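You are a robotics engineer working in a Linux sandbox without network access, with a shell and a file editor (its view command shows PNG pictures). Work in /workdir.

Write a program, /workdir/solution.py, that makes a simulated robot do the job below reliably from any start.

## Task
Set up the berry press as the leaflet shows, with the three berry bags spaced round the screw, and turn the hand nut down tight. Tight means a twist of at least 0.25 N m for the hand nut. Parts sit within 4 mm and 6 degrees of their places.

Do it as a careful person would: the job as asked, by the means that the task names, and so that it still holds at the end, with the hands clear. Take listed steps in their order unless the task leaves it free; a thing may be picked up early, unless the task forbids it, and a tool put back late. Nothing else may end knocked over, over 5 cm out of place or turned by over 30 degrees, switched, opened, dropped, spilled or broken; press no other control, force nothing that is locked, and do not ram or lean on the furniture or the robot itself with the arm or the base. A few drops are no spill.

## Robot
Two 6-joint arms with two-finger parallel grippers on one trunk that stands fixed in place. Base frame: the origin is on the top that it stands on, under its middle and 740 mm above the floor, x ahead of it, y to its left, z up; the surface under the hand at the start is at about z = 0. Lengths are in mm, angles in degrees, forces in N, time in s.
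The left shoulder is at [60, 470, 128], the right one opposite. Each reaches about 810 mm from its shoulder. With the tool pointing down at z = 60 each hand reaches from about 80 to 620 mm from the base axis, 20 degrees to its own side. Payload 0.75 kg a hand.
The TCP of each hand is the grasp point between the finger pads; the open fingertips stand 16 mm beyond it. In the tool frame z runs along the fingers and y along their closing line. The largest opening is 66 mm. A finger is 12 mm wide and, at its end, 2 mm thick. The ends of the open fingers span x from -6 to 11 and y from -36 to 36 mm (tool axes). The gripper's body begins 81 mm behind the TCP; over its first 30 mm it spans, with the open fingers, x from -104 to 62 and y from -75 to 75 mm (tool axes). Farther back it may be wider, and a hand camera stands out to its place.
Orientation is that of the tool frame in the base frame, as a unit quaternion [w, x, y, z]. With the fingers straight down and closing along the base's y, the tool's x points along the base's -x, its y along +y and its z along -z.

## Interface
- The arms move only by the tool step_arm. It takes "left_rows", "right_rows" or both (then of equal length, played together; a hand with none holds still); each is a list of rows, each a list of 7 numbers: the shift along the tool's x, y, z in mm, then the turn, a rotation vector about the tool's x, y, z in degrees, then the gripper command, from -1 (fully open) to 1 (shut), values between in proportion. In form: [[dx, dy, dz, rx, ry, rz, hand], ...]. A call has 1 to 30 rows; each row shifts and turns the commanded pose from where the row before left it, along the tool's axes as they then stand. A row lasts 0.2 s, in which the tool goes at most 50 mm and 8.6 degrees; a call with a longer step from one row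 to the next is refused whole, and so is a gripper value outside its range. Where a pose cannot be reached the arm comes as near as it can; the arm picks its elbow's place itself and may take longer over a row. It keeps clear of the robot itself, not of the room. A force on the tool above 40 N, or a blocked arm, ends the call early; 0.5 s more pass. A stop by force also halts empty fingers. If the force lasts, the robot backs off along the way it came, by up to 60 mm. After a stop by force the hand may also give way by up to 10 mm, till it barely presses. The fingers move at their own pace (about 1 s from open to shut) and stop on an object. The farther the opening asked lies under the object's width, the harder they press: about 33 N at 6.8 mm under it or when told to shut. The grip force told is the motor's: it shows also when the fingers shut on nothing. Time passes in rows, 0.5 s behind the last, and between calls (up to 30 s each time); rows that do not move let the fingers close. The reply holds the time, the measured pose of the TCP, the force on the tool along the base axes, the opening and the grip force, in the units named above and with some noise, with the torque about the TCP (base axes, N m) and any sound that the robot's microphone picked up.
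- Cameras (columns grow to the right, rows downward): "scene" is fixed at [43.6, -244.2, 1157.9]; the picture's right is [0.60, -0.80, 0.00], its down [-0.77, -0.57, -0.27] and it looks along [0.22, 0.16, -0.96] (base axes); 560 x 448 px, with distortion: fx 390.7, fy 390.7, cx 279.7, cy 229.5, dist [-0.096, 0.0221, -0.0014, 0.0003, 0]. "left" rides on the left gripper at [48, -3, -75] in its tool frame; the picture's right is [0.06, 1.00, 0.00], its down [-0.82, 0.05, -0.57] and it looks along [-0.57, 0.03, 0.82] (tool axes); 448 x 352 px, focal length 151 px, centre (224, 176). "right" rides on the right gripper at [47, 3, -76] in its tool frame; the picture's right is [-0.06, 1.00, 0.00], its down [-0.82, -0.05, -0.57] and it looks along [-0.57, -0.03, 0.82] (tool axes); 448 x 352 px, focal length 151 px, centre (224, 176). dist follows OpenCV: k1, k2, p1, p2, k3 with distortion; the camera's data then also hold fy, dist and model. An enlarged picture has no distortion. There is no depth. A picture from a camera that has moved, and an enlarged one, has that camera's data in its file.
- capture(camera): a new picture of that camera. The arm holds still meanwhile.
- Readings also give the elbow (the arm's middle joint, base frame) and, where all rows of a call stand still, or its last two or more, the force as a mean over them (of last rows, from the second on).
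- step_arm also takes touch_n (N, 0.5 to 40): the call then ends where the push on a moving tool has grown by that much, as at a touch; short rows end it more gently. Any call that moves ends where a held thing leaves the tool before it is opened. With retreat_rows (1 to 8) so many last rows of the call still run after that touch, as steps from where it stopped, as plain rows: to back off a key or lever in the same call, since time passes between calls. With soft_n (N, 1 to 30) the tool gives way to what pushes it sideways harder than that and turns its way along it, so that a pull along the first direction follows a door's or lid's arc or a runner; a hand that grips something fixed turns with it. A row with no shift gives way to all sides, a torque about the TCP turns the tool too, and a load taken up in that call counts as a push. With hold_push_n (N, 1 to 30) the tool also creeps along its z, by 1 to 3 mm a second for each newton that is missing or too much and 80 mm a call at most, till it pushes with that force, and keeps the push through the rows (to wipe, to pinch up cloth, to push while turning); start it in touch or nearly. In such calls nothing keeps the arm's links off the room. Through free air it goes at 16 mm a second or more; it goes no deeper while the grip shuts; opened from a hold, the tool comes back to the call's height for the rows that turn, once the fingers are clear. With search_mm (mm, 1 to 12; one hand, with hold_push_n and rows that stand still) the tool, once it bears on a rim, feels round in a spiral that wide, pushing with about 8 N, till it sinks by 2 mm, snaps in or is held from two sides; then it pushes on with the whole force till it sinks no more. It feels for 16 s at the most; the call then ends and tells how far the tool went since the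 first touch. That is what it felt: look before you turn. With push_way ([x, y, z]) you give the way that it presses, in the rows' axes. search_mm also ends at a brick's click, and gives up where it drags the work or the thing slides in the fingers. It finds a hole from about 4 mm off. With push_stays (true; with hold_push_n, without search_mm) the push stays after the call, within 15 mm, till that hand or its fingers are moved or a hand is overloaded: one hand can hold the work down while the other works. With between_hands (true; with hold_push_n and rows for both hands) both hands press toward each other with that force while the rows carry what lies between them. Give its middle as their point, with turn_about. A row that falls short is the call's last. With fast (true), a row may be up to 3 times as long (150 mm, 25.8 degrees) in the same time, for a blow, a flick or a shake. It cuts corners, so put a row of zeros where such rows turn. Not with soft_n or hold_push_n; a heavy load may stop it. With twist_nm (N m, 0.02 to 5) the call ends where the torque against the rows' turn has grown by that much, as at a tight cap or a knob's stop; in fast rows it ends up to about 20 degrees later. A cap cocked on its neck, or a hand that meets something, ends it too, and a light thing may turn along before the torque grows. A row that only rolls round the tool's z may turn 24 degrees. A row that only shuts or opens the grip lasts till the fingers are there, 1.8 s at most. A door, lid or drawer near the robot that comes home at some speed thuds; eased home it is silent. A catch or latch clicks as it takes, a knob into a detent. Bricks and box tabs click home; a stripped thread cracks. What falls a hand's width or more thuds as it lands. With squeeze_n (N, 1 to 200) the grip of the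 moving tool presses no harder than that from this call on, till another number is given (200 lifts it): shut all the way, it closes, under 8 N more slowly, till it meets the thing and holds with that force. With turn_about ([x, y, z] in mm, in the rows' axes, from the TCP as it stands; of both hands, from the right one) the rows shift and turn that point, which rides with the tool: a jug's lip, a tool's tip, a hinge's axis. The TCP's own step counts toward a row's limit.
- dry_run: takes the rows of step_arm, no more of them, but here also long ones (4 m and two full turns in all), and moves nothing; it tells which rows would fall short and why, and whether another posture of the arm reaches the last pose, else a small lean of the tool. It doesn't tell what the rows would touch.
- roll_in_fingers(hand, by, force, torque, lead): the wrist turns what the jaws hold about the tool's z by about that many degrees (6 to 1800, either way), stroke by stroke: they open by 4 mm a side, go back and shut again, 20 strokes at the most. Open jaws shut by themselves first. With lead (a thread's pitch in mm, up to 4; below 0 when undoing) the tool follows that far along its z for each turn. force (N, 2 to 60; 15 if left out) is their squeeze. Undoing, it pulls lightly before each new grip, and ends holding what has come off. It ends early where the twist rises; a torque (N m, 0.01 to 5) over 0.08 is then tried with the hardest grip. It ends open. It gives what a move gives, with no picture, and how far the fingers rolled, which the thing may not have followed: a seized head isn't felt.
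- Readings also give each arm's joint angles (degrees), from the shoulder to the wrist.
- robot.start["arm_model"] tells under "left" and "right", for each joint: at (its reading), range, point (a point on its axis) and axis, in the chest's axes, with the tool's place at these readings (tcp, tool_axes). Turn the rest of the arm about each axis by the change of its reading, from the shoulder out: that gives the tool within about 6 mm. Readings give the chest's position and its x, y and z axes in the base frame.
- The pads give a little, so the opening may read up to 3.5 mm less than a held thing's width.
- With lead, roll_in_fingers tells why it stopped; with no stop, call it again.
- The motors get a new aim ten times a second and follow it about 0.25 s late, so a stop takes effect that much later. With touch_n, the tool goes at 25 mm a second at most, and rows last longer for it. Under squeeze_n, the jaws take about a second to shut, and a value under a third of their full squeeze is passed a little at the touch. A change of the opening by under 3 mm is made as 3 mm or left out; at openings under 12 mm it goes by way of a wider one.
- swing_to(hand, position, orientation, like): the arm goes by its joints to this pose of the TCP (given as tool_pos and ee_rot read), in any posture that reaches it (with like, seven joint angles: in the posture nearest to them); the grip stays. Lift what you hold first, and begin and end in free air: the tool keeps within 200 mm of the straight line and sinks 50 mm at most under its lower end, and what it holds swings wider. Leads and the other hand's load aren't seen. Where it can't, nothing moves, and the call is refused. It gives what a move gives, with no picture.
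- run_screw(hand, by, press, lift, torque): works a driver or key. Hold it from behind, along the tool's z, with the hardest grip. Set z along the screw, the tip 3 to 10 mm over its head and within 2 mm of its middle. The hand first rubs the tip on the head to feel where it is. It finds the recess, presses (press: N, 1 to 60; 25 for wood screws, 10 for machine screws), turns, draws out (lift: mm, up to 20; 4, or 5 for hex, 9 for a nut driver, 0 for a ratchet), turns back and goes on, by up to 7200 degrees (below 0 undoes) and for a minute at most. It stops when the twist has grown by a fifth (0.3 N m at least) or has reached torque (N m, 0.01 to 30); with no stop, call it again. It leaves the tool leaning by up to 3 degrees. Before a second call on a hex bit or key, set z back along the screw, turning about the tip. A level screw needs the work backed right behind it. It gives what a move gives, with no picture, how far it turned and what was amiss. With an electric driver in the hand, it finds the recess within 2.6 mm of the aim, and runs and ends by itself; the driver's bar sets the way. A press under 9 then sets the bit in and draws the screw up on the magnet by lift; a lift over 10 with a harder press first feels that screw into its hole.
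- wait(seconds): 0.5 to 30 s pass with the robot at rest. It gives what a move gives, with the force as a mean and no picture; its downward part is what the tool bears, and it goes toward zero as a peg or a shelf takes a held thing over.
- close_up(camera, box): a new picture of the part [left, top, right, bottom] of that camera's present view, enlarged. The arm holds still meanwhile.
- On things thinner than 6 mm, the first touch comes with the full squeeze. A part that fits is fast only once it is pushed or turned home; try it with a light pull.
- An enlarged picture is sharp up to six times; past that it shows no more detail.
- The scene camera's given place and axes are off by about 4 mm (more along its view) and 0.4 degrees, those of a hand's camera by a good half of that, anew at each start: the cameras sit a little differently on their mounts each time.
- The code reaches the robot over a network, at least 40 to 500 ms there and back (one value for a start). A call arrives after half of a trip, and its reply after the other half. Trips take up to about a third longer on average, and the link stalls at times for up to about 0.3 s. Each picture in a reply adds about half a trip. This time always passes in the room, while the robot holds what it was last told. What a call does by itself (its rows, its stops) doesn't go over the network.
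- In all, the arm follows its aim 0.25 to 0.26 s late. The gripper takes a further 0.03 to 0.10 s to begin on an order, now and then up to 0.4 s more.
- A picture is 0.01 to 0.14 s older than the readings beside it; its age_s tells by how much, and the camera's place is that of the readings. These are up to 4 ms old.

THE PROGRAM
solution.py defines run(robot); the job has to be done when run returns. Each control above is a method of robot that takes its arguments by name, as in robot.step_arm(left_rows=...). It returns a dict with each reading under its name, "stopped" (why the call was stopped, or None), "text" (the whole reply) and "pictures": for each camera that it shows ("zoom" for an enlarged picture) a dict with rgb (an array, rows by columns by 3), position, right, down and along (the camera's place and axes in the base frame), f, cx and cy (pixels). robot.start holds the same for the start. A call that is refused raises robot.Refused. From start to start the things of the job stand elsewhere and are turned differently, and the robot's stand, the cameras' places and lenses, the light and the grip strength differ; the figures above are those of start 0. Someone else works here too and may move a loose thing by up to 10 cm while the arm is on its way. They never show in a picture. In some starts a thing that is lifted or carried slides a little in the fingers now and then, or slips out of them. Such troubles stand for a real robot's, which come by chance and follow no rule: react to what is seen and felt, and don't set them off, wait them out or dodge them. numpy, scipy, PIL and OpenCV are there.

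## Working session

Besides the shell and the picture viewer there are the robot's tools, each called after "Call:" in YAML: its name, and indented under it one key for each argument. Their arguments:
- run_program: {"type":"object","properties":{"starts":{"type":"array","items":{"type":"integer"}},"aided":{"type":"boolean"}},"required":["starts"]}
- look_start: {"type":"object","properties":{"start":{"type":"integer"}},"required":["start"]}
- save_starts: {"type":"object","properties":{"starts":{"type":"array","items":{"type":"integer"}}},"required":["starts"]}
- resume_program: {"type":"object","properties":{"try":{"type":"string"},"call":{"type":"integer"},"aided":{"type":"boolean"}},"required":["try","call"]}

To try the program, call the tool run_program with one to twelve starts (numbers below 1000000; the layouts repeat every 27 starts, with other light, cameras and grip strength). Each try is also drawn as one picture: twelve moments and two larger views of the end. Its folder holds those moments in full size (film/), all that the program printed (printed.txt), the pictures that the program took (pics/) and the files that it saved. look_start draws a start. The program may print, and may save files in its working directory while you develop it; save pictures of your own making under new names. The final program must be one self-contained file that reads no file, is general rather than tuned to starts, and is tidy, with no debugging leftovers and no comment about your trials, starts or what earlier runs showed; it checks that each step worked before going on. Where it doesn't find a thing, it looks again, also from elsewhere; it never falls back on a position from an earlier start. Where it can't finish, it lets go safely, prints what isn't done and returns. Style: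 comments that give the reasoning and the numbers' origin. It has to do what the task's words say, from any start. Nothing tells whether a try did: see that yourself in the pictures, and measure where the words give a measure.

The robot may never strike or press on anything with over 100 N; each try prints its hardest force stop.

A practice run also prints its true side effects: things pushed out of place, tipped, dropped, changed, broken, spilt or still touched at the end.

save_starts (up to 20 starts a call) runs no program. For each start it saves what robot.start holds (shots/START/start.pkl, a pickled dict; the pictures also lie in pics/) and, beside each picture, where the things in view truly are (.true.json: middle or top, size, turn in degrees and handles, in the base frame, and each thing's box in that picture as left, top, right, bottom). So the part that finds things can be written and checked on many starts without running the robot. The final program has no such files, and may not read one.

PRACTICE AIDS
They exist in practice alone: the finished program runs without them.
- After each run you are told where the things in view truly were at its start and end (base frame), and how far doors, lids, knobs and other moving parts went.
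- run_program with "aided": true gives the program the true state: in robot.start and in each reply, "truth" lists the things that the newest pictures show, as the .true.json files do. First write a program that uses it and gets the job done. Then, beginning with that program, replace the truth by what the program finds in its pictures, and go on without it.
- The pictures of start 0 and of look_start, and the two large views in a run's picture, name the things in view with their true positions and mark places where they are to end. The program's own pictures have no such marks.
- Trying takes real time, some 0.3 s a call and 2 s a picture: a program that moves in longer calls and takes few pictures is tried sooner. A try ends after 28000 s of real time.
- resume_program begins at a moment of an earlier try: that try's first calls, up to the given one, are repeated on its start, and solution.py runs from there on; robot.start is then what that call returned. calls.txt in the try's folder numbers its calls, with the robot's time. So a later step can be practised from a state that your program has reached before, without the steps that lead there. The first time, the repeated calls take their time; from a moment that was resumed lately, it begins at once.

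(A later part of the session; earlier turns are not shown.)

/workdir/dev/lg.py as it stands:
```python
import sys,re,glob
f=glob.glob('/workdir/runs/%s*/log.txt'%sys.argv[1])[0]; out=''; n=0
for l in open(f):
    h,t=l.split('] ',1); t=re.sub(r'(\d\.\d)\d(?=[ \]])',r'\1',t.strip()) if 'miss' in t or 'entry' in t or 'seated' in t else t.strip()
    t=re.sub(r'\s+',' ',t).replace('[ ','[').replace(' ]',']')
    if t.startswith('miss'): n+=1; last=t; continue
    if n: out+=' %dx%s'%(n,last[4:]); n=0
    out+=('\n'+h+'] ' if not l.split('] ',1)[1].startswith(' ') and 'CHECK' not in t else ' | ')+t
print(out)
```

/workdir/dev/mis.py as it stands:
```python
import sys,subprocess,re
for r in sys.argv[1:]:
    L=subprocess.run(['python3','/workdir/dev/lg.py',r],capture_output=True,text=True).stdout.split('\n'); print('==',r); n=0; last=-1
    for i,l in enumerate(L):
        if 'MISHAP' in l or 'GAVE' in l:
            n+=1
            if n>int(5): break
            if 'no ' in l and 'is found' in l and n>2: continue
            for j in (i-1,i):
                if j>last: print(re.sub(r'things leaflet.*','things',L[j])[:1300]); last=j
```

Call:
run_program:
  starts: [37,39,40,41,43,45]
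  aided: true

```text
start 37: the program ran to its end; ended at 1792 s after 1065 calls; force stops 0; side effects: none; picture: runs/053_start37/film.png
truly, at the start (base frame, mm): press pan middle [330.0, -100.0, 85.0], turned -90.0 degrees; drain plate middle [626.0, -347.0, 10.0], turned 45.0 degrees; berry bag middle [159.0, -90.0, 25.0], turned 133.0 degrees; berry bag middle [224.0, 65.0, 25.0], turned -63.0 degrees; berry bag middle [148.0, 103.0, 25.0], turned -53.0 degrees; stave middle [238.0, 204.0, 54.0], turned 13.0 degrees; stave middle [292.0, 156.0, 54.0], turned 3.0 degrees; stave middle [485.0, -104.0, 54.0], turned -123.0 degrees; stave middle [471.0, 72.0, 54.0], turned 11.0 degrees; stave middle [275.0, 319.0, 54.0], turned -77.0 degrees; stave middle [471.0, 231.0, 54.0], turned 109.0 degrees; stave middle [377.0, 358.0, 54.0], turned -17.0 degrees; stave middle [178.0, 237.0, 54.0], turned -16.0 degrees; stave middle [142.0, -7.0, 54.0], turned -163.0 degrees; stave middle [117.0, 293.0, 54.0], turned -179.0 degrees; hoop middle [243.0, -449.0, 8.0], turned -86.0 degrees
truly, at the end (base frame, mm): press pan middle [329.0, -100.0, 85.0], turned -90.0 degrees; drain plate middle [338.0, -100.0, 56.0], turned 146.0 degrees; berry bag middle [357.0, -70.0, 74.0], turned -80.0 degrees; stave middle [319.0, -164.0, 84.0], turned -108.0 degrees; stave middle [318.0, -36.0, 84.0], turned -72.0 degrees; stave middle [272.0, -100.0, 84.0], turned 0.0 degrees; stave middle [393.0, -139.0, 84.0], turned 144.0 degrees; stave middle [360.0, -164.0, 84.0], turned 108.0 degrees; stave middle [285.0, -60.0, 84.0], turned -37.0 degrees; stave middle [393.0, -61.0, 84.0], turned 36.0 degrees; stave middle [285.0, -139.0, 84.0], turned 36.0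 degrees; stave middle [360.0, -37.0, 84.0], turned -108.0 degrees; stave middle [406.0, -100.0, 84.0], turned -180.0 degrees; hoop middle [338.0, -101.0, 128.0], turned 90.0 degrees; ram middle [339.0, -100.0, 127.0], turned -51.0 degrees; hand nut middle [339.0, -100.0, 167.0], turned -3.0 degrees
Mishap: dropped on purpose.
Mishap: dropped on purpose.

start 39: the program ran to its end; ended at 1900 s after 1230 calls; force stops 1, the hardest at 40 N; side effects: none; picture: runs/053_start39/film.png
truly, at the start (base frame, mm): press pan middle [330.0, 100.0, 85.0], turned -90.0 degrees; drain plate middle [626.0, -150.0, 10.0], turned -173.0 degrees; berry bag middle [473.0, 402.0, 25.0], turned -11.0 degrees; berry bag middle [265.0, 574.0, 25.0], turned 58.0 degrees; berry bag middle [182.0, 325.0, 25.0], turned -131.0 degrees; stave middle [473.0, 237.0, 54.0], turned 10.0 degrees; stave middle [331.0, 571.0, 54.0], turned 161.0 degrees; stave middle [210.0, 249.0, 54.0], turned 0.0 degrees; stave middle [231.0, 469.0, 54.0], turned 155.0 degrees; stave middle [140.0, 256.0, 54.0], turned 123.0 degrees; stave middle [271.0, 358.0, 54.0], turned 166.0 degrees; stave middle [139.0, 134.0, 54.0], turned 119.0 degrees; stave middle [353.0, 235.0, 54.0], turned -64.0 degrees; stave middle [209.0, 534.0, 17.0], turned -10.0 degrees; stave middle [478.0, 186.0, 54.0], turned 47.0 degrees; hoop middle [152.0, -269.0, 8.0], turned 31.0 degrees
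truly, at the end (base frame, mm): press pan middle [329.0, 101.0, 85.0], turned -90.0 degrees; drain plate middle [339.0, 102.0, 56.0], turned -145.0 degrees; berry bag middle [356.0, 70.0, 74.0], turned 72.0 degrees; berry bag middle [357.0, 132.0, 74.0], turned -3.0 degrees; stave middle [394.0, 139.0, 84.0], turned 36.0 degrees; stave middle [361.0, 164.0, 84.0], turned 72.0 degrees; stave middle [392.0, 61.0, 84.0], turned -36.0 degrees; stave middle [284.0, 61.0, 84.0], turned 36.0 degrees; stave middle [360.0, 37.0, 84.0], turned 108.0 degrees; stave middle [285.0, 140.0, 84.0], turned 144.0 degrees; stave middle [318.0, 165.0, 84.0], turned 108.0 degrees; stave middle [318.0, 37.0, 84.0], turned -108.0 degrees; stave middle [406.0, 100.0, 84.0], turned 179.0 degrees; stave middle [272.0, 101.0, 84.0], turned 0.0 degrees; hoop middle [338.0, 101.0, 128.0], turned 89.0 degrees; ram middle [338.0, 102.0, 127.0], turned -106.0 degrees
Mishap: dropped on purpose.
Mishap: dropped on purpose.
Mishap: the right arm was stopped: stopped in row 6 (right hand): the held thing left the tool; the commanded pose is now the measured one.
Mishap: the left arm was stopped: stopped in row 4 (left hand): the force on the tool passed its limit at 40 N (the readings are from after the stop); the commanded pose is now the measured one.

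start 40: the program ran to its end; ended at 817 s after 486 calls; force stops 0; side effects: none; picture: runs/053_start40/film.png
truly, at the start (base frame, mm): press pan middle [330.0, 100.0, 85.0], turned -90.0 degrees; drain plate middle [488.0, -215.0, 10.0], turned -8.0 degrees; berry bag middle [148.0, 151.0, 25.0], turned -121.0 degrees; berry bag middle [94.0, 226.0, 25.0], turned 89.0 degrees; berry bag middle [236.0, 416.0, 25.0], turned 16.0 degrees; stave middle [419.0, 545.0, 54.0], turned -111.0 degrees; stave middle [482.0, 417.0, 54.0], turned -14.0 degrees; stave middle [475.0, 498.0, 54.0], turned 138.0 degrees; stave middle [285.0, 263.0, 54.0], turned -16.0 degrees; stave middle [379.0, 234.0, 54.0], turned 83.0 degrees; stave middle [247.0, 500.0, 54.0], turned -177.0 degrees; stave middle [304.0, 480.0, 54.0], turned 97.0 degrees; stave middle [492.0, 174.0, 54.0], turned -165.0 degrees; stave middle [247.0, 318.0, 54.0], turned 84.0 degrees; stave middle [41.0, 313.0, 7.0], turned 127.0 degrees; hoop middle [191.0, -238.0, 8.0], turned 39.0 degrees
truly, at the end (base frame, mm): press pan middle [330.0, 100.0, 85.0], turned -90.0 degrees; drain plate middle [341.0, 100.0, 56.0], turned 58.0 degrees; berry bag middle [356.0, 69.0, 74.0], turned -111.0 degrees; berry bag middle [305.0, 99.0, 74.0], turned -61.0 degrees; berry bag middle [359.0, 132.0, 74.0], turned 145.0 degrees; stave middle [361.0, 163.0, 84.0], turned -108.0 degrees; stave middle [482.0, 417.0, 54.0], turned -14.0 degrees; stave middle [475.0, 498.0, 54.0], turned 138.0 degrees; stave middle [285.0, 263.0, 54.0], turned -16.0 degrees; stave middle [394.0, 60.0, 84.0], turned -36.0 degrees; stave middle [247.0, 500.0, 54.0], turned -177.0 degrees; stave middle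 [361.0, 36.0, 84.0], turned 108.0 degrees; stave middle [434.0, 247.0, 23.0], turned 106.0 degrees; stave middle [394.0, 139.0, 84.0], turned 36.0 degrees; stave middle [273.0, 100.0, 84.0], turned 0.0 degrees; hoop middle [191.0, -238.0, 8.0], turned 39.0 degrees
Mishap: dropped on purpose.
Mishap: dropped on purpose.
Not done no free way for the arm

start 41: the program ran to its end; ended at 2564 s after 1716 calls; force stops 2, the hardest at 40 N; side effects: none; picture: runs/053_start41/film.png
truly, at the start (base frame, mm): press pan middle [325.0, -124.0, 85.0], turned -94.0 degrees; drain plate middle [620.0, -439.0, 10.0], turned 36.0 degrees; berry bag middle [233.0, 74.0, 25.0], turned 79.0 degrees; berry bag middle [478.0, 317.0, 25.0], turned -9.0 degrees; berry bag middle [71.0, 84.0, 25.0], turned -124.0 degrees; stave middle [109.0, 226.0, 54.0], turned 119.0 degrees; stave middle [133.0, 171.0, 54.0], turned -6.0 degrees; stave middle [245.0, 164.0, 54.0], turned -80.0 degrees; stave middle [268.0, 18.0, 54.0], turned -93.0 degrees; stave middle [142.0, -80.0, 54.0], turned -88.0 degrees; stave middle [493.0, 160.0, 54.0], turned 60.0 degrees; stave middle [111.0, 288.0, 54.0], turned -80.0 degrees; stave middle [500.0, -11.0, 54.0], turned -31.0 degrees; stave middle [325.0, 349.0, 54.0], turned -160.0 degrees; stave middle [464.0, 233.0, 54.0], turned 37.0 degrees; hoop middle [304.0, -525.0, 8.0], turned 166.0 degrees
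truly, at the end (base frame, mm): press pan middle [326.0, -123.0, 85.0], turned -93.0 degrees; drain plate middle [337.0, -123.0, 56.0], turned 159.0 degrees; berry bag middle [302.0, -123.0, 74.0], turned -26.0 degrees; stave middle [320.0, -59.0, 84.0], turned -75.0 degrees; stave middle [353.0, -189.0, 84.0], turned -75.0 degrees; stave middle [361.0, -62.0, 84.0], turned 68.0 degrees; stave middle [393.0, -88.0, 84.0], turned 33.0 degrees; stave middle [270.0, -120.0, 84.0], turned -3.0 degrees; stave middle [280.0, -160.0, 84.0], turned -147.0 degrees; stave middle [285.0, -81.0, 84.0], turned 141.0 degrees; stave middle [388.0, -166.0, 84.0], turned -40.0 degrees; stave middle [403.0, -127.0, 84.0], turned 176.0 degrees; stave middle [312.0, -186.0, 84.0], turned 68.0 degrees; hoop middle [337.0, -123.0, 128.0], turned -92.0 degrees; ram middle [337.0, -124.0, 127.0], turned 72.0 degrees; hand nut middle [336.0, -124.0, 167.0], turned 140.0 degrees
Mishap: the bag is not seen where it should be.
Mishap: dropped on purpose.
Mishap: the right arm was stopped: stopped in row 7 (right hand): the held thing left the tool; the commanded pose is now the measured one.
Mishap: dropped on purpose.
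Mishap: the hoop is off its place and will be set anew.
Mishap: the right arm was stopped: stopped in row 5 (right hand): the force on the tool passed its limit at 40 N (the readings are from after the stop); the commanded pose is now the measured one.
Mishap: the right arm was stopped: stopped in row 5 (right hand): the force on the tool passed its limit at 40 N (the readings are from after the stop); the commanded pose is now the measured one.
Mishap: the right arm was stopped: stopped in row 3 (right hand): the held thing left the tool; the commanded pose is now the measured one.

start 43: the program ran to its end; ended at 3568 s after 2372 calls; force stops 0; side effects: none; picture: runs/053_start43/film.png
truly, at the start (base frame, mm): press pan middle [330.0, 0.0, 85.0], turned -90.0 degrees; drain plate middle [615.0, -316.0, 10.0], turned -29.0 degrees; berry bag middle [129.0, 34.0, 25.0], turned -125.0 degrees; berry bag middle [216.0, 226.0, 25.0], turned -108.0 degrees; berry bag middle [259.0, 300.0, 25.0], turned 156.0 degrees; stave middle [196.0, 164.0, 54.0], turned 107.0 degrees; stave middle [228.0, 399.0, 54.0], turned 32.0 degrees; stave middle [198.0, 314.0, 54.0], turned -137.0 degrees; stave middle [488.0, 230.0, 54.0], turned -100.0 degrees; stave middle [275.0, 169.0, 54.0], turned 138.0 degrees; stave middle [486.0, 115.0, 54.0], turned -83.0 degrees; stave middle [289.0, 404.0, 54.0], turned -116.0 degrees; stave middle [365.0, 487.0, 54.0], turned -88.0 degrees; stave middle [484.0, 4.0, 54.0], turned 58.0 degrees; stave middle [509.0, 331.0, 54.0], turned 142.0 degrees; hoop middle [215.0, -339.0, 8.0], turned -75.0 degrees
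truly, at the end (base frame, mm): press pan middle [330.0, 0.0, 85.0], turned -90.0 degrees; drain plate middle [340.0, 0.0, 56.0], turned -42.0 degrees; berry bag middle [303.0, -1.0, 74.0], turned -160.0 degrees; berry bag middle [359.0, 30.0, 74.0], turned -167.0 degrees; berry bag middle [358.0, -29.0, 74.0], turned 160.0 degrees; stave middle [286.0, 40.0, 84.0], turned 144.0 degrees; stave middle [199.0, 491.0, 7.0], turned 108.0 degrees; stave middle [273.0, 0.0, 84.0], turned 180.0 degrees; stave middle [407.0, 0.0, 84.0], turned -180.0 degrees; stave middle [394.0, -39.0, 84.0], turned 144.0 degrees; stave middle [395.0, 39.0, 84.0], turned -144.0 degrees; stave middle [361.0, 63.0, 84.0], turned -108.0 degrees; stave middle [361.0, -63.0, 84.0], turned 108.0 degrees; stave middle [320.0, -64.0, 84.0], turned 72.0 degrees; stave middle [286.0, -40.0, 84.0], turned 36.0 degrees; hoop middle [215.0, -339.0, 8.0], turned -75.0 degrees
Mishap: dropped on purpose.
Mishap: the left arm was stopped: stopped in row 7 (left hand): the held thing left the tool; the commanded pose is now the measured one.
Mishap: dropped on purpose.
Mishap: the left arm was stopped: stopped in row 22 (left hand): the arm was blocked (arm near the robot's body); the commanded pose is now the measured one.
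Mishap: the left arm was stopped: out of reach.
Mishap: the left arm was stopped: out of reach.
Mishap: the left arm was stopped: out of reach.
Mishap: the left arm was stopped: out of reach.
Mishap: the left arm was stopped: out of reach.
Mishap: the left arm was stopped: out of reach.
Mishap: the left arm was stopped: out of reach.
Mishap: the left arm was stopped: out of reach.
Mishap: the left arm was stopped: out of reach.
Mishap: the left arm was stopped: out of reach.
Mishap: the left arm was stopped: out of reach.
Mishap: the left arm was stopped: out of reach.
Not done too many tries have brought nothing

start 45: the program ran to its end; ended at 1508 s after 924 calls; force stops 0; side effects: none; picture: runs/053_start45/film.png
truly, at the start (base frame, mm): press pan middle [374.0, 15.0, 85.0], turned -88.0 degrees; drain plate middle [571.0, -264.0, 10.0], turned -86.0 degrees; berry bag middle [99.0, 120.0, 25.0], turned 171.0 degrees; berry bag middle [140.0, 19.0, 25.0], turned -56.0 degrees; berry bag middle [101.0, 286.0, 25.0], turned -9.0 degrees; stave middle [280.0, 302.0, 54.0], turned -89.0 degrees; stave middle [484.0, 227.0, 54.0], turned -7.0 degrees; stave middle [466.0, 431.0, 54.0], turned 96.0 degrees; stave middle [413.0, 420.0, 54.0], turned -133.0 degrees; stave middle [162.0, 290.0, 54.0], turned -131.0 degrees; stave middle [493.0, 335.0, 54.0], turned -86.0 degrees; stave middle [247.0, 394.0, 54.0], turned 127.0 degrees; stave middle [275.0, 238.0, 54.0], turned -10.0 degrees; stave middle [224.0, 307.0, 54.0], turned -53.0 degrees; stave middle [222.0, 197.0, 54.0], turned -115.0 degrees; hoop middle [96.0, -279.0, 8.0], turned 155.0 degrees
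truly, at the end (base frame, mm): press pan middle [374.0, 15.0, 85.0], turned -88.0 degrees; drain plate middle [384.0, 15.0, 56.0], turned -66.0 degrees; stave middle [318.0, 13.0, 84.0], turned -178.0 degrees; stave middle [438.0, 56.0, 84.0], turned 38.0 degrees; stave middle [440.0, -22.0, 84.0], turned -34.0 degrees; stave middle [451.0, 17.0, 84.0], turned -179.0 degrees; stave middle [407.0, -47.0, 84.0], turned 110.0 degrees; stave middle [366.0, -49.0, 84.0], turned -106.0 degrees; stave middle [331.0, -26.0, 84.0], turned 38.0 degrees; stave middle [404.0, 79.0, 84.0], turned 74.0 degrees; stave middle [363.0, 78.0, 84.0], turned -70.0 degrees; stave middle [329.0, 54.0, 84.0], turned -35.0 degrees; hoop middle [383.0, 16.0, 128.0], turned -88.0 degrees; ram middle [384.0, 16.0, 127.0], turned 19.0 degrees; hand nut middle [384.0, 15.0, 167.0], turned 75.0 degrees; stave rack middle [370.0, 270.0, 12.0], turned -90.0 degrees
Mishap: dropped on purpose.
Mishap: dropped on purpose.
```

```bash
cd /workdir; tail -25 runs/053_start40/log.txt | cut -c1-260; echo; cd dev; python3 mis.py 053_start43 | cut -c1-520 | head -30
```

```text
[448 756 1138]   seated [ 0.1  -0.67  1.41]
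[451 759 1143]   found 0.88 [ 0.57 -0.04  2.2   0.19  0.03  0.04] T[ 4  2 -2]
[451 759 1143] CHECKPOINT 08 451
[451 759 1143] MOVE stave [244. 317.  56.] left ([0, 0, 79], 90, 0, 17) 6 0.9 False
[453 762 1146]   found 0.90 [ 0.42 -0.05  0.35  0.13 -0.07  0.05] T[ 3  2 -2]
[455 765 1148]     miss [ 0.73 -1.12  1.87]
[456 766 1149]   gap 13.0 26.0 [ 0.73 -1.02  1.27]
[459 772 1158]   in hand 0.92 [-0.22  0.52  0.65 -0.43  0.33  0.03] T[ 3  2 -1]
[461 774 1161]   in hand 0.92 [ 0.03  0.01 -0.01 -0.01  0.01  0.07] T[ 3  3 -2]
[462 774 1162]   pan 0.62 35 [ 0.28 -0.05 -0.81]
[464 778 1165]     miss [0.97 0.79 9.05]
[465 780 1168]     miss [0.11 0.13 8.35]
[466 782 1170]   entry [-1.05  0.66 -9.2 ]
[467 784 1173]   seated [ 0.36 -0.49  1.4 ]
[470 786 1179]   found 0.90 [ 0.81 -0.34  2.61  0.11 -0.    0.02] T[ 4  2 -3]
[470 786 1179] CHECKPOINT 09 470
[470 786 1179] MOVE stave [489. 171.  55.] left ([0, 0, 79], 90, 0, 17) 5 0.8 False
[472 789 1181]   found 0.94 [ 0.29 -0.33  0.82  0.11 -0.05  0.18] T[ 4  2 -2]
[474 792 1184]     miss [ 0.63  0.27 -0.75]
[475 793 1185]   gap 13.0 26.6 [ 0.83  0.85 -2.66]
[478 800 1192] DROP stave [456.83 136.84  96.21]
[479 801 1193] SOUND heard thud
[479 801 1193] MISHAP dropped on purpose
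[482 805 1202] GAVE UP no free way for the arm
[486 813 1218] END False

== 053_start43
[183 244 344] DROP bag [128.67 30.22 75.59]
[184 246 345] MISHAP dropped on purpose | pan again 0.86 [0.15 -0.19 0.44 -0.05 0.01 -0.03] | in press 0.23 [8.13 5.45 6.39 -6.42 5.24 -0.31] T[-198 32 -60] tilt 91/8 | found leaflet 1.07 0.69 [640.83 146.77 128.49] lean 0 | found bag 1.75 0.78 [167.77 -3.42 19.58] lean 91
[306 392 608] MOVE bag [168. -3. 20.] left ([0, 0, 26], 0, 90, 17) 0 15.7 False | found 0.90 [1.65 -0.15 0.07 0.05 -1.37 0.06] T[2 0 1] tilt 91/90 1x [-0.6 -0.4 -0.1] | gap 42.1 4.4 [-1.01 -0.09 -1.07]
[313 440 647] MISHAP the left arm was stopped: stopped in row 7 (left hand): the held thing left the tool; the commanded pose is now the measured one | pan again 0.86 [0.19 0.29 0.64 -0.01 0.06 0.11] | in press 0.20 [2.56 -2.27 16.7 0.45 0.36 0.] T[-134 -12 -71] tilt 91/1 | found leaflet 1.03 0.67 [639.31 145.59 129.06] lean 0 | found bag 1.76 0.79 [163.95 -8.92 20.3] lean 92
[690 1029 1446] SOUND heard thud
[690 1029 1446] MISHAP dropped on purpose | pan again 0.65 [0.41 0.62 0.59 0.12 -0.16 -0.22] | still 0.81 [-0.73 1.02 -0. -0.13 0.01 0.22] | still 0.75 [-0.29 -0.81 1.42 -0.06 -0.06 0.19] | still 0.74 [-0.11 0.85 0.2 0.06 -0.04 0.3] | still 0.74 [0.33 -0. 0.72 -0.03 0.15 0.06] | still 0.76 [0.18 0.01 0.14 0.03 0.09 0.33] | still 0.77 [1.02 0.12 1.03 -0. -0.14 2.16] | still 0.74 [1.57 0.78 1.57 0.12 -0.11 0.1] | in press 0.44 [-10.6 0.39 7.9 5.93 -4.63 0.55] T[-20 26 -8] tilt 0/8 | found stave 0.13 0.88 [197.24 492.
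[853 1267 1801] MOVE stave [197. 493. 7.] left ([-4.0, 0.0, 50.0], 0, 75, 17) [130. 120. 0.] 62.6 True
[854 1275 1807] MISHAP the left arm was stopped: stopped in row 22 (left hand): the arm was blocked (arm near the robot's body); the commanded pose is now the measured one | pan again 0.72 [0.05 0.17 0.41 -0.05 0.08 -0.07] | still 0.79 [-0.85 0.76 -0.06 -0.12 0.09 0.39] | still 0.72 [-1.03 0.16 0.38 -0.04 0.08 0.01] | still 0.82 [0.12 0.62 1.46 0.13 0.21 0.39] | still 0.70 [0.52 0.16 0.81 -0.01 0.06 -0.14] | still 0.85 [0.53 0.92 0.66 0.1 0. 0.23] | still 0.79 [1.02 -0.1 1.12 -0.2 -0.07 1.47] | still 0.77 [-0.27 0.
[969 1416 2051] MOVE stave [197. 493. 7.] left ([4.0, 0.0, 72.0], 0, -75, 17) [91.82 21.82 7.] 68.7 True
[970 1448 2075] MISHAP the left arm was stopped: out of reach | pan again 0.75 [-0.07 0.13 0.47 -0.04 0.07 0.3] | still 0.90 [-0.37 0.32 0.43 -0.11 -0.01 0.18] | still 0.92 [-0.26 0.22 0.97 0.01 -0.03 0.07] | still 0.91 [0.51 1.16 1.05 0.05 -0.03 0.22] | still 0.90 [0.78 0.67 1.54 -0.18 -0.08 0.03] | still 0.91 [-0.1 0.66 0.75 0.01 0.1 0.08] | still 0.94 [0.94 0.2 1.36 -0.05 0.09 -0.14] | still 0.92 [0.25 0.64 1.69 -0.05 -0.01 0.33] | still 0.94 [-0.04 0.76 1.17 0.02 0.12 0.02] | still 0.88 [0.29 0.62 1.07 0.25 0.0
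```

```bash
cd /workdir/dev; python3 mis.py 053_start41 053_start39 | cut -c1-900
```

```text
== 053_start41
[181 249 352] MOVE bag [478. 322. 25.] left ([0, 0, 31], 0, 30, 17) 2 3.5 False | found 0.46 [-11.77 11.36 -1.49 0.04 0.01 -0.] T[40 11 1]
[184 258 358] MISHAP the bag is not seen where it should be | pan again 0.85 [0.19 -0.56 0.59 0.04 0.06 -0.04] | in press 0.25 [-9.13 -16.68 10.15 -0.28 6.51 0.03] T[-134 180 -59] tilt 0/7
[329 441 586] SOUND heard thud
[329 441 586] MISHAP dropped on purpose | pan again 0.84 [0.2 -0.62 0.61 -0.01 -0. -0.01] | still 0.89 [-0.41 0.07 1.9 0.04 0.09 0.03] | in press 0.33 [-23.89 18.95 16.23 0.3 -0.29 -0.] T[-4 28 -16] | found bag 1.57 0.71 [268.25 106.16 21.36] lean 95
[491 701 1009] MOVE stave [269. 21. 55.] right ([0, 0, 79], 90, 0, 17) 0 3.1 False | found 0.94 [-0.27 0.4 0.88 0.19 -0. -0.56] T[-2 -3 -2] 1x [-0.3 -0.6 -1.4] | gap 13.0 27.5 [-0.28 -0.75 -2.34]
[497 712 1020] MISHAP the right arm was stopped: stopped in row 7 (right hand): the held thing left the tool; the commanded pose is now the measured one | pan again 0.81 [0.33 -0.74 0.6 0.01 0. -0.01] | in press 0.41 [-13.99 -4.31 15.08 0.04 0.14 2.73] T[-142 34 -46] | found stave 0.11 0.76 [346.58 43.8 7.04] lean 89
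[772 1154 1612] DROP stave [243.87 169.31 35.38]
[773 1156 1614] MISHAP dropped on purpose | pan again 0.76 [0.17 -0.21 0.94 0.03 0.05 -0.19] | still 0.84 [0.04 0.55 1.18 -0.02 0.08 -0.03] | still 0.73 [-0.8 -0.37 1.86 0.05 -0.03 0.1] | still 0.78 [-0.42 -0.09 1.33 0.03 -0.06 0.24] | still 0.84 [-0.29 -1.4 1.85 0.08 -0.06 0.03] | still 0.74 [0.66 0.09 1.12 -0. 0.07 -0.34] | in press 0.39 [-17.64 -7.53 -0.51 -3.84 0.87 -0.29] T[0 -40 0] tilt 0/4 | found stave 0.11 0.86 [292.89 204.39 23.02] lean 72 | found stave 0.13 0.77 [346.79 43.6 7.09] lean 89
[1108 1711 2330] MOVE hoop [309. -522. 8.] right ([60.0, 44.0, 12.0], 126, 0, 17) 0 10.3 False | found 0.85 [-1.07 -0.58 -0.57 -0.1 0.15 0.38] T[-4 -2 0] yaw -1.0 1x [1.3 0.3 1.2] | gap 2.5 28.1 [0.86 1.14 -0.07] | in hand 0.82 [-0.93 0.91 1.87 1.75 2.55 0.45] T[-4 -3 -3] tilt 1/3 yaw -1.3 | in hand 0.89 [0.87 0.26 3.12 0.37 -6.43 1.14] T[-2 -3 1] tilt 2/6 yaw -0.5 | pan 0.60 75 [0.75 -0.09 0.53] 1x [-0.0 0.2 6.7] | entry [0.3 0.7 -7.8] | seated [0.2 0.9 -0.8] | found 0.85 [2.98 -0.9 0.08 0.24 0.17 -0.27] T[-2 -3 -1] yaw -0.4
[1126 1739 2369] MISHAP the hoop is off its place and will be set anew | CHECKPOINT 14 1126
== 053_start39
[227 362 530] SOUND heard thud
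[227 362 530] MISHAP dropped on purpose | pan again 0.84 [0.03 0.21 0.09 -0. 0.13 -0.] | still 0.91 [-0.4 0.55 1. -0.02 0.01 -0.18] | still 0.92 [0.74 -0.5 0.82 0.08 0.14 -2.26] | in press 0.25 [-23.62 -10.76 -0.5 -0.09 0.28 0.] T[29 20 1] | found bag 1.69 0.78 [129.86 339.45 21.16] lean 94 | found stave 0.11 0.88 [210.25 534.53 16.79] lean 90
[415 648 1046] DROP bag [145.99 319.6 70.94]
[416 649 1048] MISHAP dropped on purpose | pan again 0.84 [0.02 0.01 -0.37 -0.01 0.05 -0.] | still 0.88 [-0.2 0.42 0.22 0.04 -0.07 0.01] | still 0.87 [0.48 -0.67 1.2 0.02 0.12 -3.56] | found bag 1.68 0.68 [127.36 340.91 21.59] lean 93 | found stave 0.11 0.93 [210.31 534.52 16.8] lean 90
[772 1205 1826] MOVE hoop [150. -269. 7.] right ([60.0, 44.0, 12.0], 126, 0, 17) [130. -180. 0.] 21.4 True | found 0.75 [0.25 0.26 0.28 -0.43 0.13 -0.3] T[2 0 1] yaw 0.7 1x [0.5 1.7 1.5] | gap 2.5 33.0 [0.69 1.68 0.99]
[779 1225 1844] MISHAP the right arm was stopped: stopped in row 6 (right hand): the held thing left the tool; the commanded pose is now the measured one | pan again 0.73 [0.12 -0.13 0.07 -0.06 0.03 0.01]
[928 1405 2073] MOVE ram [370. -90. 28.] left ([0, 0, 46], 0, 30, 17) 0 3.9 False | found 0.93 [0.38 0.15 -0.81 0.05 -0.18 -0.02] 2x [-0.5 -0.2 -2.0] | gap 36.8 32.9 [-0.3 0.46 -5.2]
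[936 1419 2088] MISHAP the left arm was stopped: stopped in row 4 (left hand): the force on the tool passed its limit at 40 N (the readings are from after the stop); the commanded pose is now the measured one
```

```bash
cd /workdir/runs; sed -n '476,486p' 053_start40/calls.txt | cut -c1-420; echo; grep -n "^\[92[89]\|^\[93[0-9]\|^\[94[0-3]" 053_start39/log.txt | cut -c1-200; sed -n '929,940p' 053_start39/calls.txt | cut -c1-330; echo; awk -F'[][ ]' '$2>=1085 && $2<=1420' 053_start41/log.txt | grep -v "miss\|still\|survey\|things" | cut -c1-190 | head -70
```

```text
476 796.2 s step_arm
477 797.9 s step_arm
478 799.5 s step_arm
479 800.6 s step_arm
480 801.8 s step_arm
481 804.3 s step_arm
482 805.3 s swing_to
483 811.1 s step_arm
484 812.0 s step_arm
485 813.0 s swing_to
486 817.3 s capture

332:[928 1405 2073]   found 0.84 [-0.95  0.5  -0.39  0.09  0.09 -0.91] T[0 1 0] yaw 0.0
333:[928 1405 2073] CHECKPOINT 15 928
334:[928 1405 2073] MOVE ram [370. -90.  28.] left ([0, 0, 46], 0, 30, 17) 0 3.9 False
335:[930 1410 2077]   found 0.93 [ 0.38  0.15 -0.81  0.05 -0.18 -0.02] 
336:[932 1412 2079]     miss [-3.19 -0.91 -4.07]
337:[933 1414 2081]     miss [-0.55 -0.22 -2.06]
338:[934 1415 2083]   gap 36.8 32.9 [-0.3   0.46 -5.2 ]
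339:[936 1419 2088] MISHAP the left arm was stopped: stopped in row 4 (left hand): the force on the tool passed its limit at 40 N (the readings are from after the stop); the commanded pose is now the 
340:[938 1430 2110] SOUND heard thud
929 1409.5 s step_arm
930 1409.6 s close_up
931 1411.1 s step_arm
932 1412.1 s step_arm
933 1413.7 s step_arm
934 1414.9 s step_arm
935 1417.5 s step_arm
936 1418.9 s step_arm
937 1421.7 s step_arm
938 1430.3 s step_arm
939 1431.1 s step_arm
940 1432.0 s swing_to

[1085 1671 2281]   seated [-0.22  0.39 -0.93]
[1088 1674 2285]   found 0.81 [-1.69 -0.26 -0.88 -0.19  0.35 -5.14] T[-2 -4  0]
[1088 1674 2285] CHECKPOINT 13 1088
[1088 1674 2285] MOVE stave [131.  61.  54.] right ([0, 0, 79], 90, 0, 17) 6 1.1 False
[1091 1684 2294]   found 0.94 [-1.24 -0.26  1.52 -0.03  0.26  5.44] T[-1 -3 -2]
[1094 1689 2297]   gap 13.0 27.8 [-0.13  0.03 -0.61]
[1098 1699 2310]   in hand 0.92 [ 0.54  1.08  0.06 -0.6  -0.1   0.08] T[-1 -3 -2]
[1100 1701 2313]   in hand 0.91 [ 0.01 -0.03  0.01  0.1   0.02 -0.06] T[-2 -3 -2]
[1101 1701 2314]   pan 0.64 31 [ 0.03  0.13 -0.5 ]
[1104 1707 2321]   entry [-1.37 -1.32 -6.94]
[1105 1708 2324]   seated [-1.3  -0.77  1.51]
[1108 1711 2329]   found 0.94 [-0.22 -0.7   2.33  0.04 -0.03  0.04] T[-2 -3 -3]
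[1108 1711 2329] CHECKPOINT 14 1108
[1108 1711 2330] MOVE hoop [ 309. -522.    8.] right ([60.0, 44.0, 12.0], 126, 0, 17) 0 10.3 False
[1110 1715 2334]   found 0.85 [-1.07 -0.58 -0.57 -0.1   0.15  0.38] T[-4 -2  0] yaw -1.0
[1113 1719 2338]   gap 2.5 28.1 [ 0.86  1.14 -0.07]
[1116 1726 2347]   in hand 0.82 [-0.93  0.91  1.87  1.75  2.55  0.45] T[-4 -3 -3] tilt 1/3 yaw -1.3
[1118 1728 2351]   in hand 0.89 [ 0.87  0.26  3.12  0.37 -6.43  1.14] T[-2 -3  1] tilt 2/6 yaw -0.5
[1119 1728 2352]   pan 0.60 75 [ 0.75 -0.09  0.53]
[1122 1735 2360]   entry [ 0.32  0.74 -7.8 ]
[1123 1736 2364]   seated [ 0.23  0.93 -0.88]
[1126 1739 2369]   found 0.85 [ 2.98 -0.9   0.08  0.24  0.17 -0.27] T[-2 -3 -1] yaw -0.4
[1126 1739 2369] MISHAP the hoop is off its place and will be set anew
[1126 1739 2369] CHECKPOINT 14 1126
[1126 1739 2369] MOVE hoop [ 339. -119.  129.] right ([60.0, -44.0, 12.0], -126, 0, 17) 0 14.9 False
[1128 1742 2373]   found 0.88 [-0.06 -0.14 -0.33 -0.14  0.23 -0.27] T[-2 -3  0] yaw -0.2
[1132 1748 2379]   gap 2.5 28.2 [-1.16  0.34 -0.53]
[1135 1751 2386]   in hand 0.87 [-0.83 -0.16  2.9   0.31 -1.6  -0.96] T[-3 -4  2] yaw 0.5
[1137 1753 2390]   in hand 0.84 [ 0.02 -0.05  0.36  0.09  0.02 -0.05] T[-4 -4  2] tilt 2/0 yaw 0.4
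[1138 1753 2391]   pan 0.64 65 [-0.08 -0.06  0.32]
[1144 1766 2404]   entry [ 0.44  0.78 -7.58]
[1145 1767 2407]   seated [ 0.59  0.69 -0.92]
[1148 1770 2411]   found 0.90 [-0.72  1.   -0.06 -0.12  0.15  0.5 ] T[-2 -3  0] yaw -0.2
[1148 1770 2411] CHECKPOINT 15 1148
[1148 1770 2411] MOVE ram [ 565. -211.   29.] right ([0, 0, 46], 0, 10, 17) 0 1.0 False
[1150 1774 2416]   found 0.91 [-0.6  -0.07  0.22  0.01 -0.13  0.01] 
[1153 1779 2420]   gap 36.7 27.3 [ 0.2  -0.81 -1.59]
[1156 1784 2427]   in hand 0.91 [ 0.63  0.93 -0.17 -0.04 -0.54 -0.08] 
[1158 1785 2429]   in hand 0.93 [ 0.01  0.02 -0.07  0.04 -0.06 -0.  ] 
[1159 1785 2430]   pan 0.00 0 [-0.  0.  0.]
[1163 1793 2441]   entry [-0.25  0.56 -8.85]
[1164 1796 2450]   seated [-0.44  0.42  0.87]
[1167 1798 2455]   found 0.92 [ 0.62 -0.2   1.55 -0.05 -0.16 -0.1 ] 
[1167 1798 2455] CHECKPOINT 16 1167
[1167 1798 2455] MOVE nut [ 280. -311.   12.] right ([0, 0, 17], 0, 0, 17) 0 0.5 False
[1169 1801 2459]   found 0.80 [-1.28 -0.11  0.43 -0.12 -0.16 -0.23] 
[1172 1806 2463]   gap 57.4 28.7 [0.2  0.02 0.14]
[1175 1812 2471]   in hand 0.87 [-0.31  1.   -0.37 -0.03 -0.78 -0.48] 
[1177 1813 2473]   in hand 0.85 [-0.1   0.06  0.12  0.25  0.48  0.1 ] 
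[1178 1813 2474]   pan 0.00 0 [-0.  0.  0.]
[1183 1824 2487] MISHAP the right arm was stopped: stopped in row 5 (right hand): the force on the tool passed its limit at 40 N (the readings are from after the stop); the commanded pose is
[1196 1848 2515]   pan again 0.68 [-0.28 -1.15  1.1  -0.09  0.12  0.42]
[1202 1855 2529]   in press 0.43 [-0.07  1.23  9.88  0.9   9.35  1.31] 
[1301 1942 2646] MOVE nut [ 133. -235.   11.] right ([0, 0, 17], 0, 0, 17) 0 0.7 False
[1304 1958 2659]   found 0.83 [-0.68  0.18  0.85 -0.12 -0.11 -0.7 ] 
[1307 1963 2664]   gap 57.4 28.1 [0.   0.65 0.57]
[1310 1968 2672]   in hand 0.90 [ 0.59  1.02 -0.21  0.21 -0.39 -0.04] 
[1312 1970 2674]   in hand 0.90 [-0.07  0.05  0.06  0.19  0.4  -0.14] 
[1313 1970 2675]   pan 0.00 0 [-0.  0.  0.]
[1318 1980 2690] MISHAP the right arm was stopped: stopped in row 5 (right hand): the force on the tool passed its limit at 40 N (the readings are from after the stop); the commanded pose is
[1331 2005 2721]   pan again 0.70 [-0.7  -1.5   0.51 -0.03  0.07  0.33]
[1337 2012 2735]   in press 0.42 [ 10.15  -1.62   0.57   0.31  -0.4  -26.83] 
```

```bash
cd /workdir/runs; grep "MOVE\|MISHAP" 053_start43/log.txt | tail -28 | cut -c1-170; sed -n '853,855p;969,971p' 053_start43/calls.txt | cut -c1-500; ls 053_start40 | head -30
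```

```text
[811 1177 1702] MOVE stave [508. 332.  55.] left ([0, 0, 79], 90, 10, 17) 1 1.8 False
[835 1244 1769] MOVE stave [195. 165.  55.] left ([0, 0, 79], 90, 0, 17) 9 0.7 False
[853 1267 1801] MOVE stave [197. 493.   7.] left ([-4.0, 0.0, 50.0], 0, 75, 17) [130. 120.   0.] 62.6 True
[854 1275 1807] MISHAP the left arm was stopped: stopped in row 22 (left hand): the arm was blocked (arm near the robot's body); the commanded pose is now the measured on
[969 1416 2051] MOVE stave [197. 493.   7.] left ([4.0, 0.0, 72.0], 0, -75, 17) [91.82 21.82  7.  ] 68.7 True
[970 1448 2075] MISHAP the left arm was stopped: out of reach
[1085 1590 2318] MOVE stave [197. 493.   7.] left ([4.0, 0.0, 72.0], 0, -75, 17) [91.82 21.82  7.  ] 77.7 True
[1086 1622 2341] MISHAP the left arm was stopped: out of reach
[1201 1763 2578] MOVE stave [197. 493.   6.] left ([-5, 0, 80], 0, 90, 9) [190.  90.   0.] 93.4 True
[1202 1800 2605] MISHAP the left arm was stopped: out of reach
[1317 1940 2845] MOVE stave [198. 493.   7.] left ([4.0, 0.0, 50.0], 0, -60, 17) [ 91.82 -38.18   7.  ] 75.3 True
[1318 1972 2869] MISHAP the left arm was stopped: out of reach
[1434 2115 3103] MOVE stave [197. 493.   7.] left ([5, 0, 80], 0, -67, 9) [130. 180.   0.] 100.6 True
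[1435 2150 3128] MISHAP the left arm was stopped: out of reach
[1550 2290 3366] MOVE stave [197. 493.   7.] left ([-5, 0, 80], 0, 90, 9) [190.  90.   0.] 102.0 True
[1551 2327 3395] MISHAP the left arm was stopped: out of reach
[1666 2466 3632] MOVE stave [197. 493.   7.] left ([-4.0, 0.0, 50.0], 0, 75, 17) [130. 120.   0.] 68.3 True
[1667 2503 3652] MISHAP the left arm was stopped: out of reach
[1782 2642 3848] MOVE stave [197. 493.   6.] left ([5, 0, 80], 0, -67, 9) [130. 180.   0.] 107.8 True
[1783 2675 3867] MISHAP the left arm was stopped: out of reach
[1899 2818 4079] MOVE stave [197. 493.   7.] left ([-5, 0, 80], 0, 90, 9) [190.  90.   0.] 109.5 True
[1901 2857 4104] MISHAP the left arm was stopped: out of reach
[2017 2999 4327] MOVE stave [197. 493.   7.] left ([5, 0, 80], 0, -67, 9) [130. 180.   0.] 115.4 True
[2018 3033 4348] MISHAP the left arm was stopped: out of reach
[2134 3177 4558] MOVE stave [197. 493.   7.] left ([-5, 0, 80], 0, 90, 9) [190.  90.   0.] 120.4 True
[2136 3216 4581] MISHAP the left arm was stopped: out of reach
[2251 3357 4787] MOVE stave [197. 493.   7.] left ([5, 0, 80], 0, -67, 9) [130. 180.   0.] 121.0 True
[2252 3390 4806] MISHAP the left arm was stopped: out of reach
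853 1267.5 s close_up
854 1275.1 s step_arm
855 1276.5 s step_arm
969 1415.9 s close_up
970 1448.0 s step_arm
971 1449.5 s step_arm
calls.txt
ck_00.pkl
ck_01.pkl
ck_02.pkl
ck_03.pkl
ck_04.pkl
ck_05.pkl
ck_06.pkl
ck_07.pkl
ck_08.pkl
ck_09.pkl
film
film.png
kept.pkl
log.txt
pics
printed.txt
solution.py
```

```bash
cd /workdir/runs; awk -F'[][ ]' '$2>=1178 && $2<=1184' 053_start41/log.txt | cut -c1-130; awk -F'[][ ]' '$2>=1313 && $2<=1319' 053_start41/log.txt | cut -c1-130;  awk -F'[][ ]' '$2>=1420' 053_start41/log.txt | grep -v "survey\|things\|  found" | cut -c1-150 | head -40; for r in 05[0-3]_*; do echo -n "$r "; awk '/MOVE nut/{f=1} f&&/MOVE nut|entry|tug|seated|MISHAP/{sub(/^\[[^]]*\] */,""); printf "%s | ", substr($0,1,62)}' $r/log.txt | tr -s ' '; echo; done | cut -c1-330
```

```text
[1178 1813 2474]   pan 0.00 0 [-0.  0.  0.]
[1180 1817 2478]     miss [-0.12 -1.15  7.34]
[1181 1820 2481]     miss [0.88 0.71 7.4 ]
[1182 1822 2483]     miss [0.09 0.16 6.23]
[1183 1824 2487] MISHAP the right arm was stopped: stopped in row 5 (right hand): the force on the tool passed its limit at 40 N (
[1313 1970 2675]   pan 0.00 0 [-0.  0.  0.]
[1315 1974 2680]     miss [-0.93 -0.01  7.52]
[1316 1976 2682]     miss [-0.6  -0.5   8.22]
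[1317 1978 2685]     miss [0.55 0.5  8.43]
[1318 1980 2690] MISHAP the right arm was stopped: stopped in row 5 (right hand): the force on the tool passed its limit at 40 N (
[1436 2098 2850] MOVE nut [ 136. -235.   12.] right ([0, 0, 17], 0, 0, 17) 0 0.5 False
[1441 2119 2867]     miss [-0.61  1.62  2.46]
[1442 2120 2869]   gap 57.4 28.0 [-0.69  1.29  1.26]
[1445 2126 2876]   in hand 0.88 [ 0.68  1.03 -0.3   0.05 -0.37  0.29] 
[1447 2127 2878]   in hand 0.89 [-0.05  0.01  0.09  0.19  0.27  0.11] 
[1448 2127 2879]   pan 0.00 0 [-0.  0.  0.]
[1450 2131 2884]     miss [0.04 0.21 5.61]
[1451 2133 2888]   entry [-0.78  0.82 -2.21]
[1453 2138 2908]   tug [-0.54  0.17  8.49] [-3.7, -3.2, -19.5] None
[1456 2150 2947]   in hand 0.90 [-0.96 -0.14  9.8   0.74 -1.7  -0.07] 
[1458 2153 2955] MISHAP the right arm was stopped: stopped in row 3 (right hand): the held thing left the tool; the commanded pose is now the measured
[1468 2171 2973]   pan again 0.52 [-0.84 -1.43  0.48  0.05 -0.03 -0.03]
[1474 2178 2987]   in press 0.73 [ -0.3   -1.08   0.    -0.04  -0.24 -15.09] 
[1579 2285 3116]     miss [ 0.01  0.18 -0.75]
[1580 2286 3121]   gap 57.4 28.3 [ 0.29  1.17 -1.57]
[1585 2297 3145]   gap 57.4 27.8 [0.03 0.14 2.22]
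[1590 2308 3169]   gap 57.4 28.0 [0.15 0.25 1.7 ]
[1595 2319 3194]   gap 57.4 27.5 [0.15 0.02 1.83]
[1600 2330 3218]   gap 57.4 28.0 [0.26 0.84 1.9 ]
[1605 2340 3241]   gap 57.4 27.8 [-0.03 -0.09  2.52]
[1610 2351 3266]   gap 57.4 27.6 [-0.26 -0.55  2.56]
[1615 2362 3289]   gap 57.4 27.3 [-0.04 -0.08  1.86]
[1620 2372 3316]   gap 57.4 27.5 [-0.06 -0.13  2.1 ]
[1625 2383 3341]   gap 57.4 27.8 [ 0.04 -0.45  2.5 ]
[1630 2394 3367]   gap 57.4 27.4 [0.06 0.84 2.2 ]
[1635 2404 3391]   gap 57.4 28.2 [ 0.06 -0.15  1.84]
[1640 2415 3414]   gap 57.4 27.9 [0.27 0.72 1.67]
[1645 2425 3438]   gap 57.4 28.0 [0.15 0.36 1.86]
[1650 2436 3461]   gap 57.4 27.6 [-0.02 -0.75  2.45]
[1655 2447 3485]   gap 57.4 28.3 [0.06 0.07 1.78]
[1660 2457 3510]   gap 57.4 27.4 [-0.03 -0.27  2.63]
[1665 2468 3535]   gap 57.4 27.8 [-0.03 -0.08  1.9 ]
[1670 2479 3560]   gap 57.4 28.5 [-0.24 -1.36  2.32]
[1675 2489 3586]   gap 57.4 28.0 [-0.23 -0.27  1.68]
[1680 2500 3614]   gap 57.4 28.5 [-0.22 -0.94  2.41]
[1685 2511 3636]   gap 57.4 28.1 [-0.03 -0.46  1.82]
[1690 2522 3656]   gap 57.4 27.4 [-0.02 -0.54  2.36]
[1695 2532 3674]   gap 57.4 27.9 [-0.22 -0.73  1.82]
[1700 2543 3692]   gap 57.4 28.1 [ 0.09 -0.24  1.99]
[1701 2545 3698]   stop stopped in row 6 (right hand): the torque grew by the amount asked; the commanded pose is now the measured one -0.39
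050_start16 MOVE nut [ 110. -103. 12.] right ([0, 0, 17], 0, 28, 17) 0 4 | entry [-2.09 1.23 -2.58] | tug [0.03 0.24 0.14] [-2.4, -13.5, -10.8] None | seated [0.7 0.79 0.18] | 
051_start27 MOVE nut [ 214. -262. 14.] right ([0, 0, 17], 0, 0, 17) 0 0. | MISHAP the right arm was stopped: stopped in row 5 (right hand | MOVE nut [ 135. -233. 13.] right ([0, 0, 17], 0, 0, 17) 0 0. | entry [-0.16 -0.26 -1.46] | tug [ 0.01 -0.02 0.41] [-6.2, -6.9, -30.6] None | seated [-1.64 1.09 -1.09] | 
051_start33 MOVE nut [126. -20. 12.] left ([0, 0, 17], 0, 28, 17) 0 4.7 F | entry [-1.04 0.04 -2.74] | tug [-0.01 -0.22 0.11] [-10.4, 12.5, -6.8] None | seated [-0.72 0.57 -0.08] | 
051_start35 MOVE nut [101. 76. 12.] left ([0, 0, 17], 0, 0, 17) 0 3.0 Fa | entry [ 0.18 -0.22 -3.08] | tug [ 0.02 -0.31 0.37] [-7.9, 13.7, -15.6] None | seated [ 0.15 -0.75 -0.32] | 
051_start42 MOVE nut [ 324. -154. 13.] right ([0, 0, 17], 0, 28, 17) 0 4 | entry [ 1.57 -1.05 -3.02] | tug [-0.01 0.16 0.14] [-1.7, -13.6, -10.3] None | seated [-0.61 -0.46 -0.08] | 
051_start44 
051_start46 MOVE nut [140. -80. 12.] right ([0, 0, 17], 0, 7, 17) 0 1.6 F | entry [ 1.23 -0.1 -2.57] | tug [0.17 0.26 0.29] [-8.1, -14.3, -14.1] None | seated [ 0.64 -0.52 0.01] | MISHAP a stroke was stopped, but the nut is not tight yet | 
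052_start28 MOVE nut [125. -64. 12.] left ([0, 0, 17], 0, 28, 17) 0 4.5 F | entry [ 0.36 -0.54 -1.48] | tug [-0.59 0.5 1.67] [-8.4, 9.5, -6.1] None | seated [-0.33 -0.12 0.68] | 
052_start30 MOVE nut [137. -30. 12.] left ([0, 0, 17], 0, 0, 17) 0 0.8 Fa | entry [-0.64 0.26 -2.38] | tug [-0.02 -0.14 0.28] [-9.9, 13.3, -15.1] None | seated [0.04 0.63 0.36] | 
052_start31 MOVE nut [ 576. -125. 12.] right ([0, 0, 17], 0, 21, 17) 0 4 | entry [-1.81 0.45 -2.16] | tug [0.09 0.27 0.13] [-5.0, -14.9, -9.2] None | seated [-0.34 0.34 0.39] | 
052_start32 MOVE nut [ 124. -109. 11.] left ([0, 0, 17], 0, 21, 17) 0 3. | entry [-0.87 0.28 -3.1 ] | tug [ 0.06 -0.1 0.22] [-8.5, 9.0, -8.2] None | seated [-1.3 0.18 -0.18] | 
052_start36 MOVE nut [ 217. -187. 11.] right ([0, 0, 17], 0, 28, 17) 0 4 | entry [ 0.12 1.48 -1.85] | tug [ 0.17 0.14 -0.01] [-5.6, -14.3, -8.7] None | seated [-0.77 0.37 0.42] | 
052_start44 MOVE nut [ 82. -157. 12.] right ([0, 0, 17], 0, 0, 17) 0 0. | entry [ 1. 0.45 -1.63] | tug [0.17 0.08 0.24] [-7.8, -11.4, -14.8] None | seated [-1.14 -0.62 0.83] | 
053_start37 MOVE nut [ 65. -159. 11.] right ([0, 0, 17], 0, 0, 17) 0 0. | entry [ 2.15 -0.68 -1.64] | tug [0.12 0.21 0.34] [-8.2, -12.3, -14.8] None | seated [-0.3 -0.51 0.77] | 
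053_start39 MOVE nut [155. 0. 12.] left ([0, 0, 17], 0, 0, 17) 0 0.5 Fa | entry [-0.6 0.04 -2.7 ] | tug [-0. 0.09 0.39] [-2.5, 5.1, -28.7] None | seated [0.11 0.09 0.05] | 
053_start40 
053_start41 MOVE nut [ 280. -311. 12.] right ([0, 0, 17], 0, 0, 17) 0 0. | MISHAP the right arm was stopped: stopped in row 5 (right hand | MOVE nut [ 133. -235. 11.] right ([0, 0, 17], 0, 0, 17) 0 0. | MISHAP the right arm was stopped: stopped in row 5 (right hand | MOVE nut [ 136. -235. 12.] right ([0, 0, 17], 0, 0, 17) 0 0. |
053_start43 
053_start45 MOVE nut [173. -93. 12.] left ([0, 0, 17], 0, 28, 17) 0 4.8 F | entry [-0.7 0.24 -3.1 ] | tug [ 0.13 -0.22 0.02] [-9.4, 7.9, -7.6] None | seated [ 0.23 0.43 -0.33] | 
```

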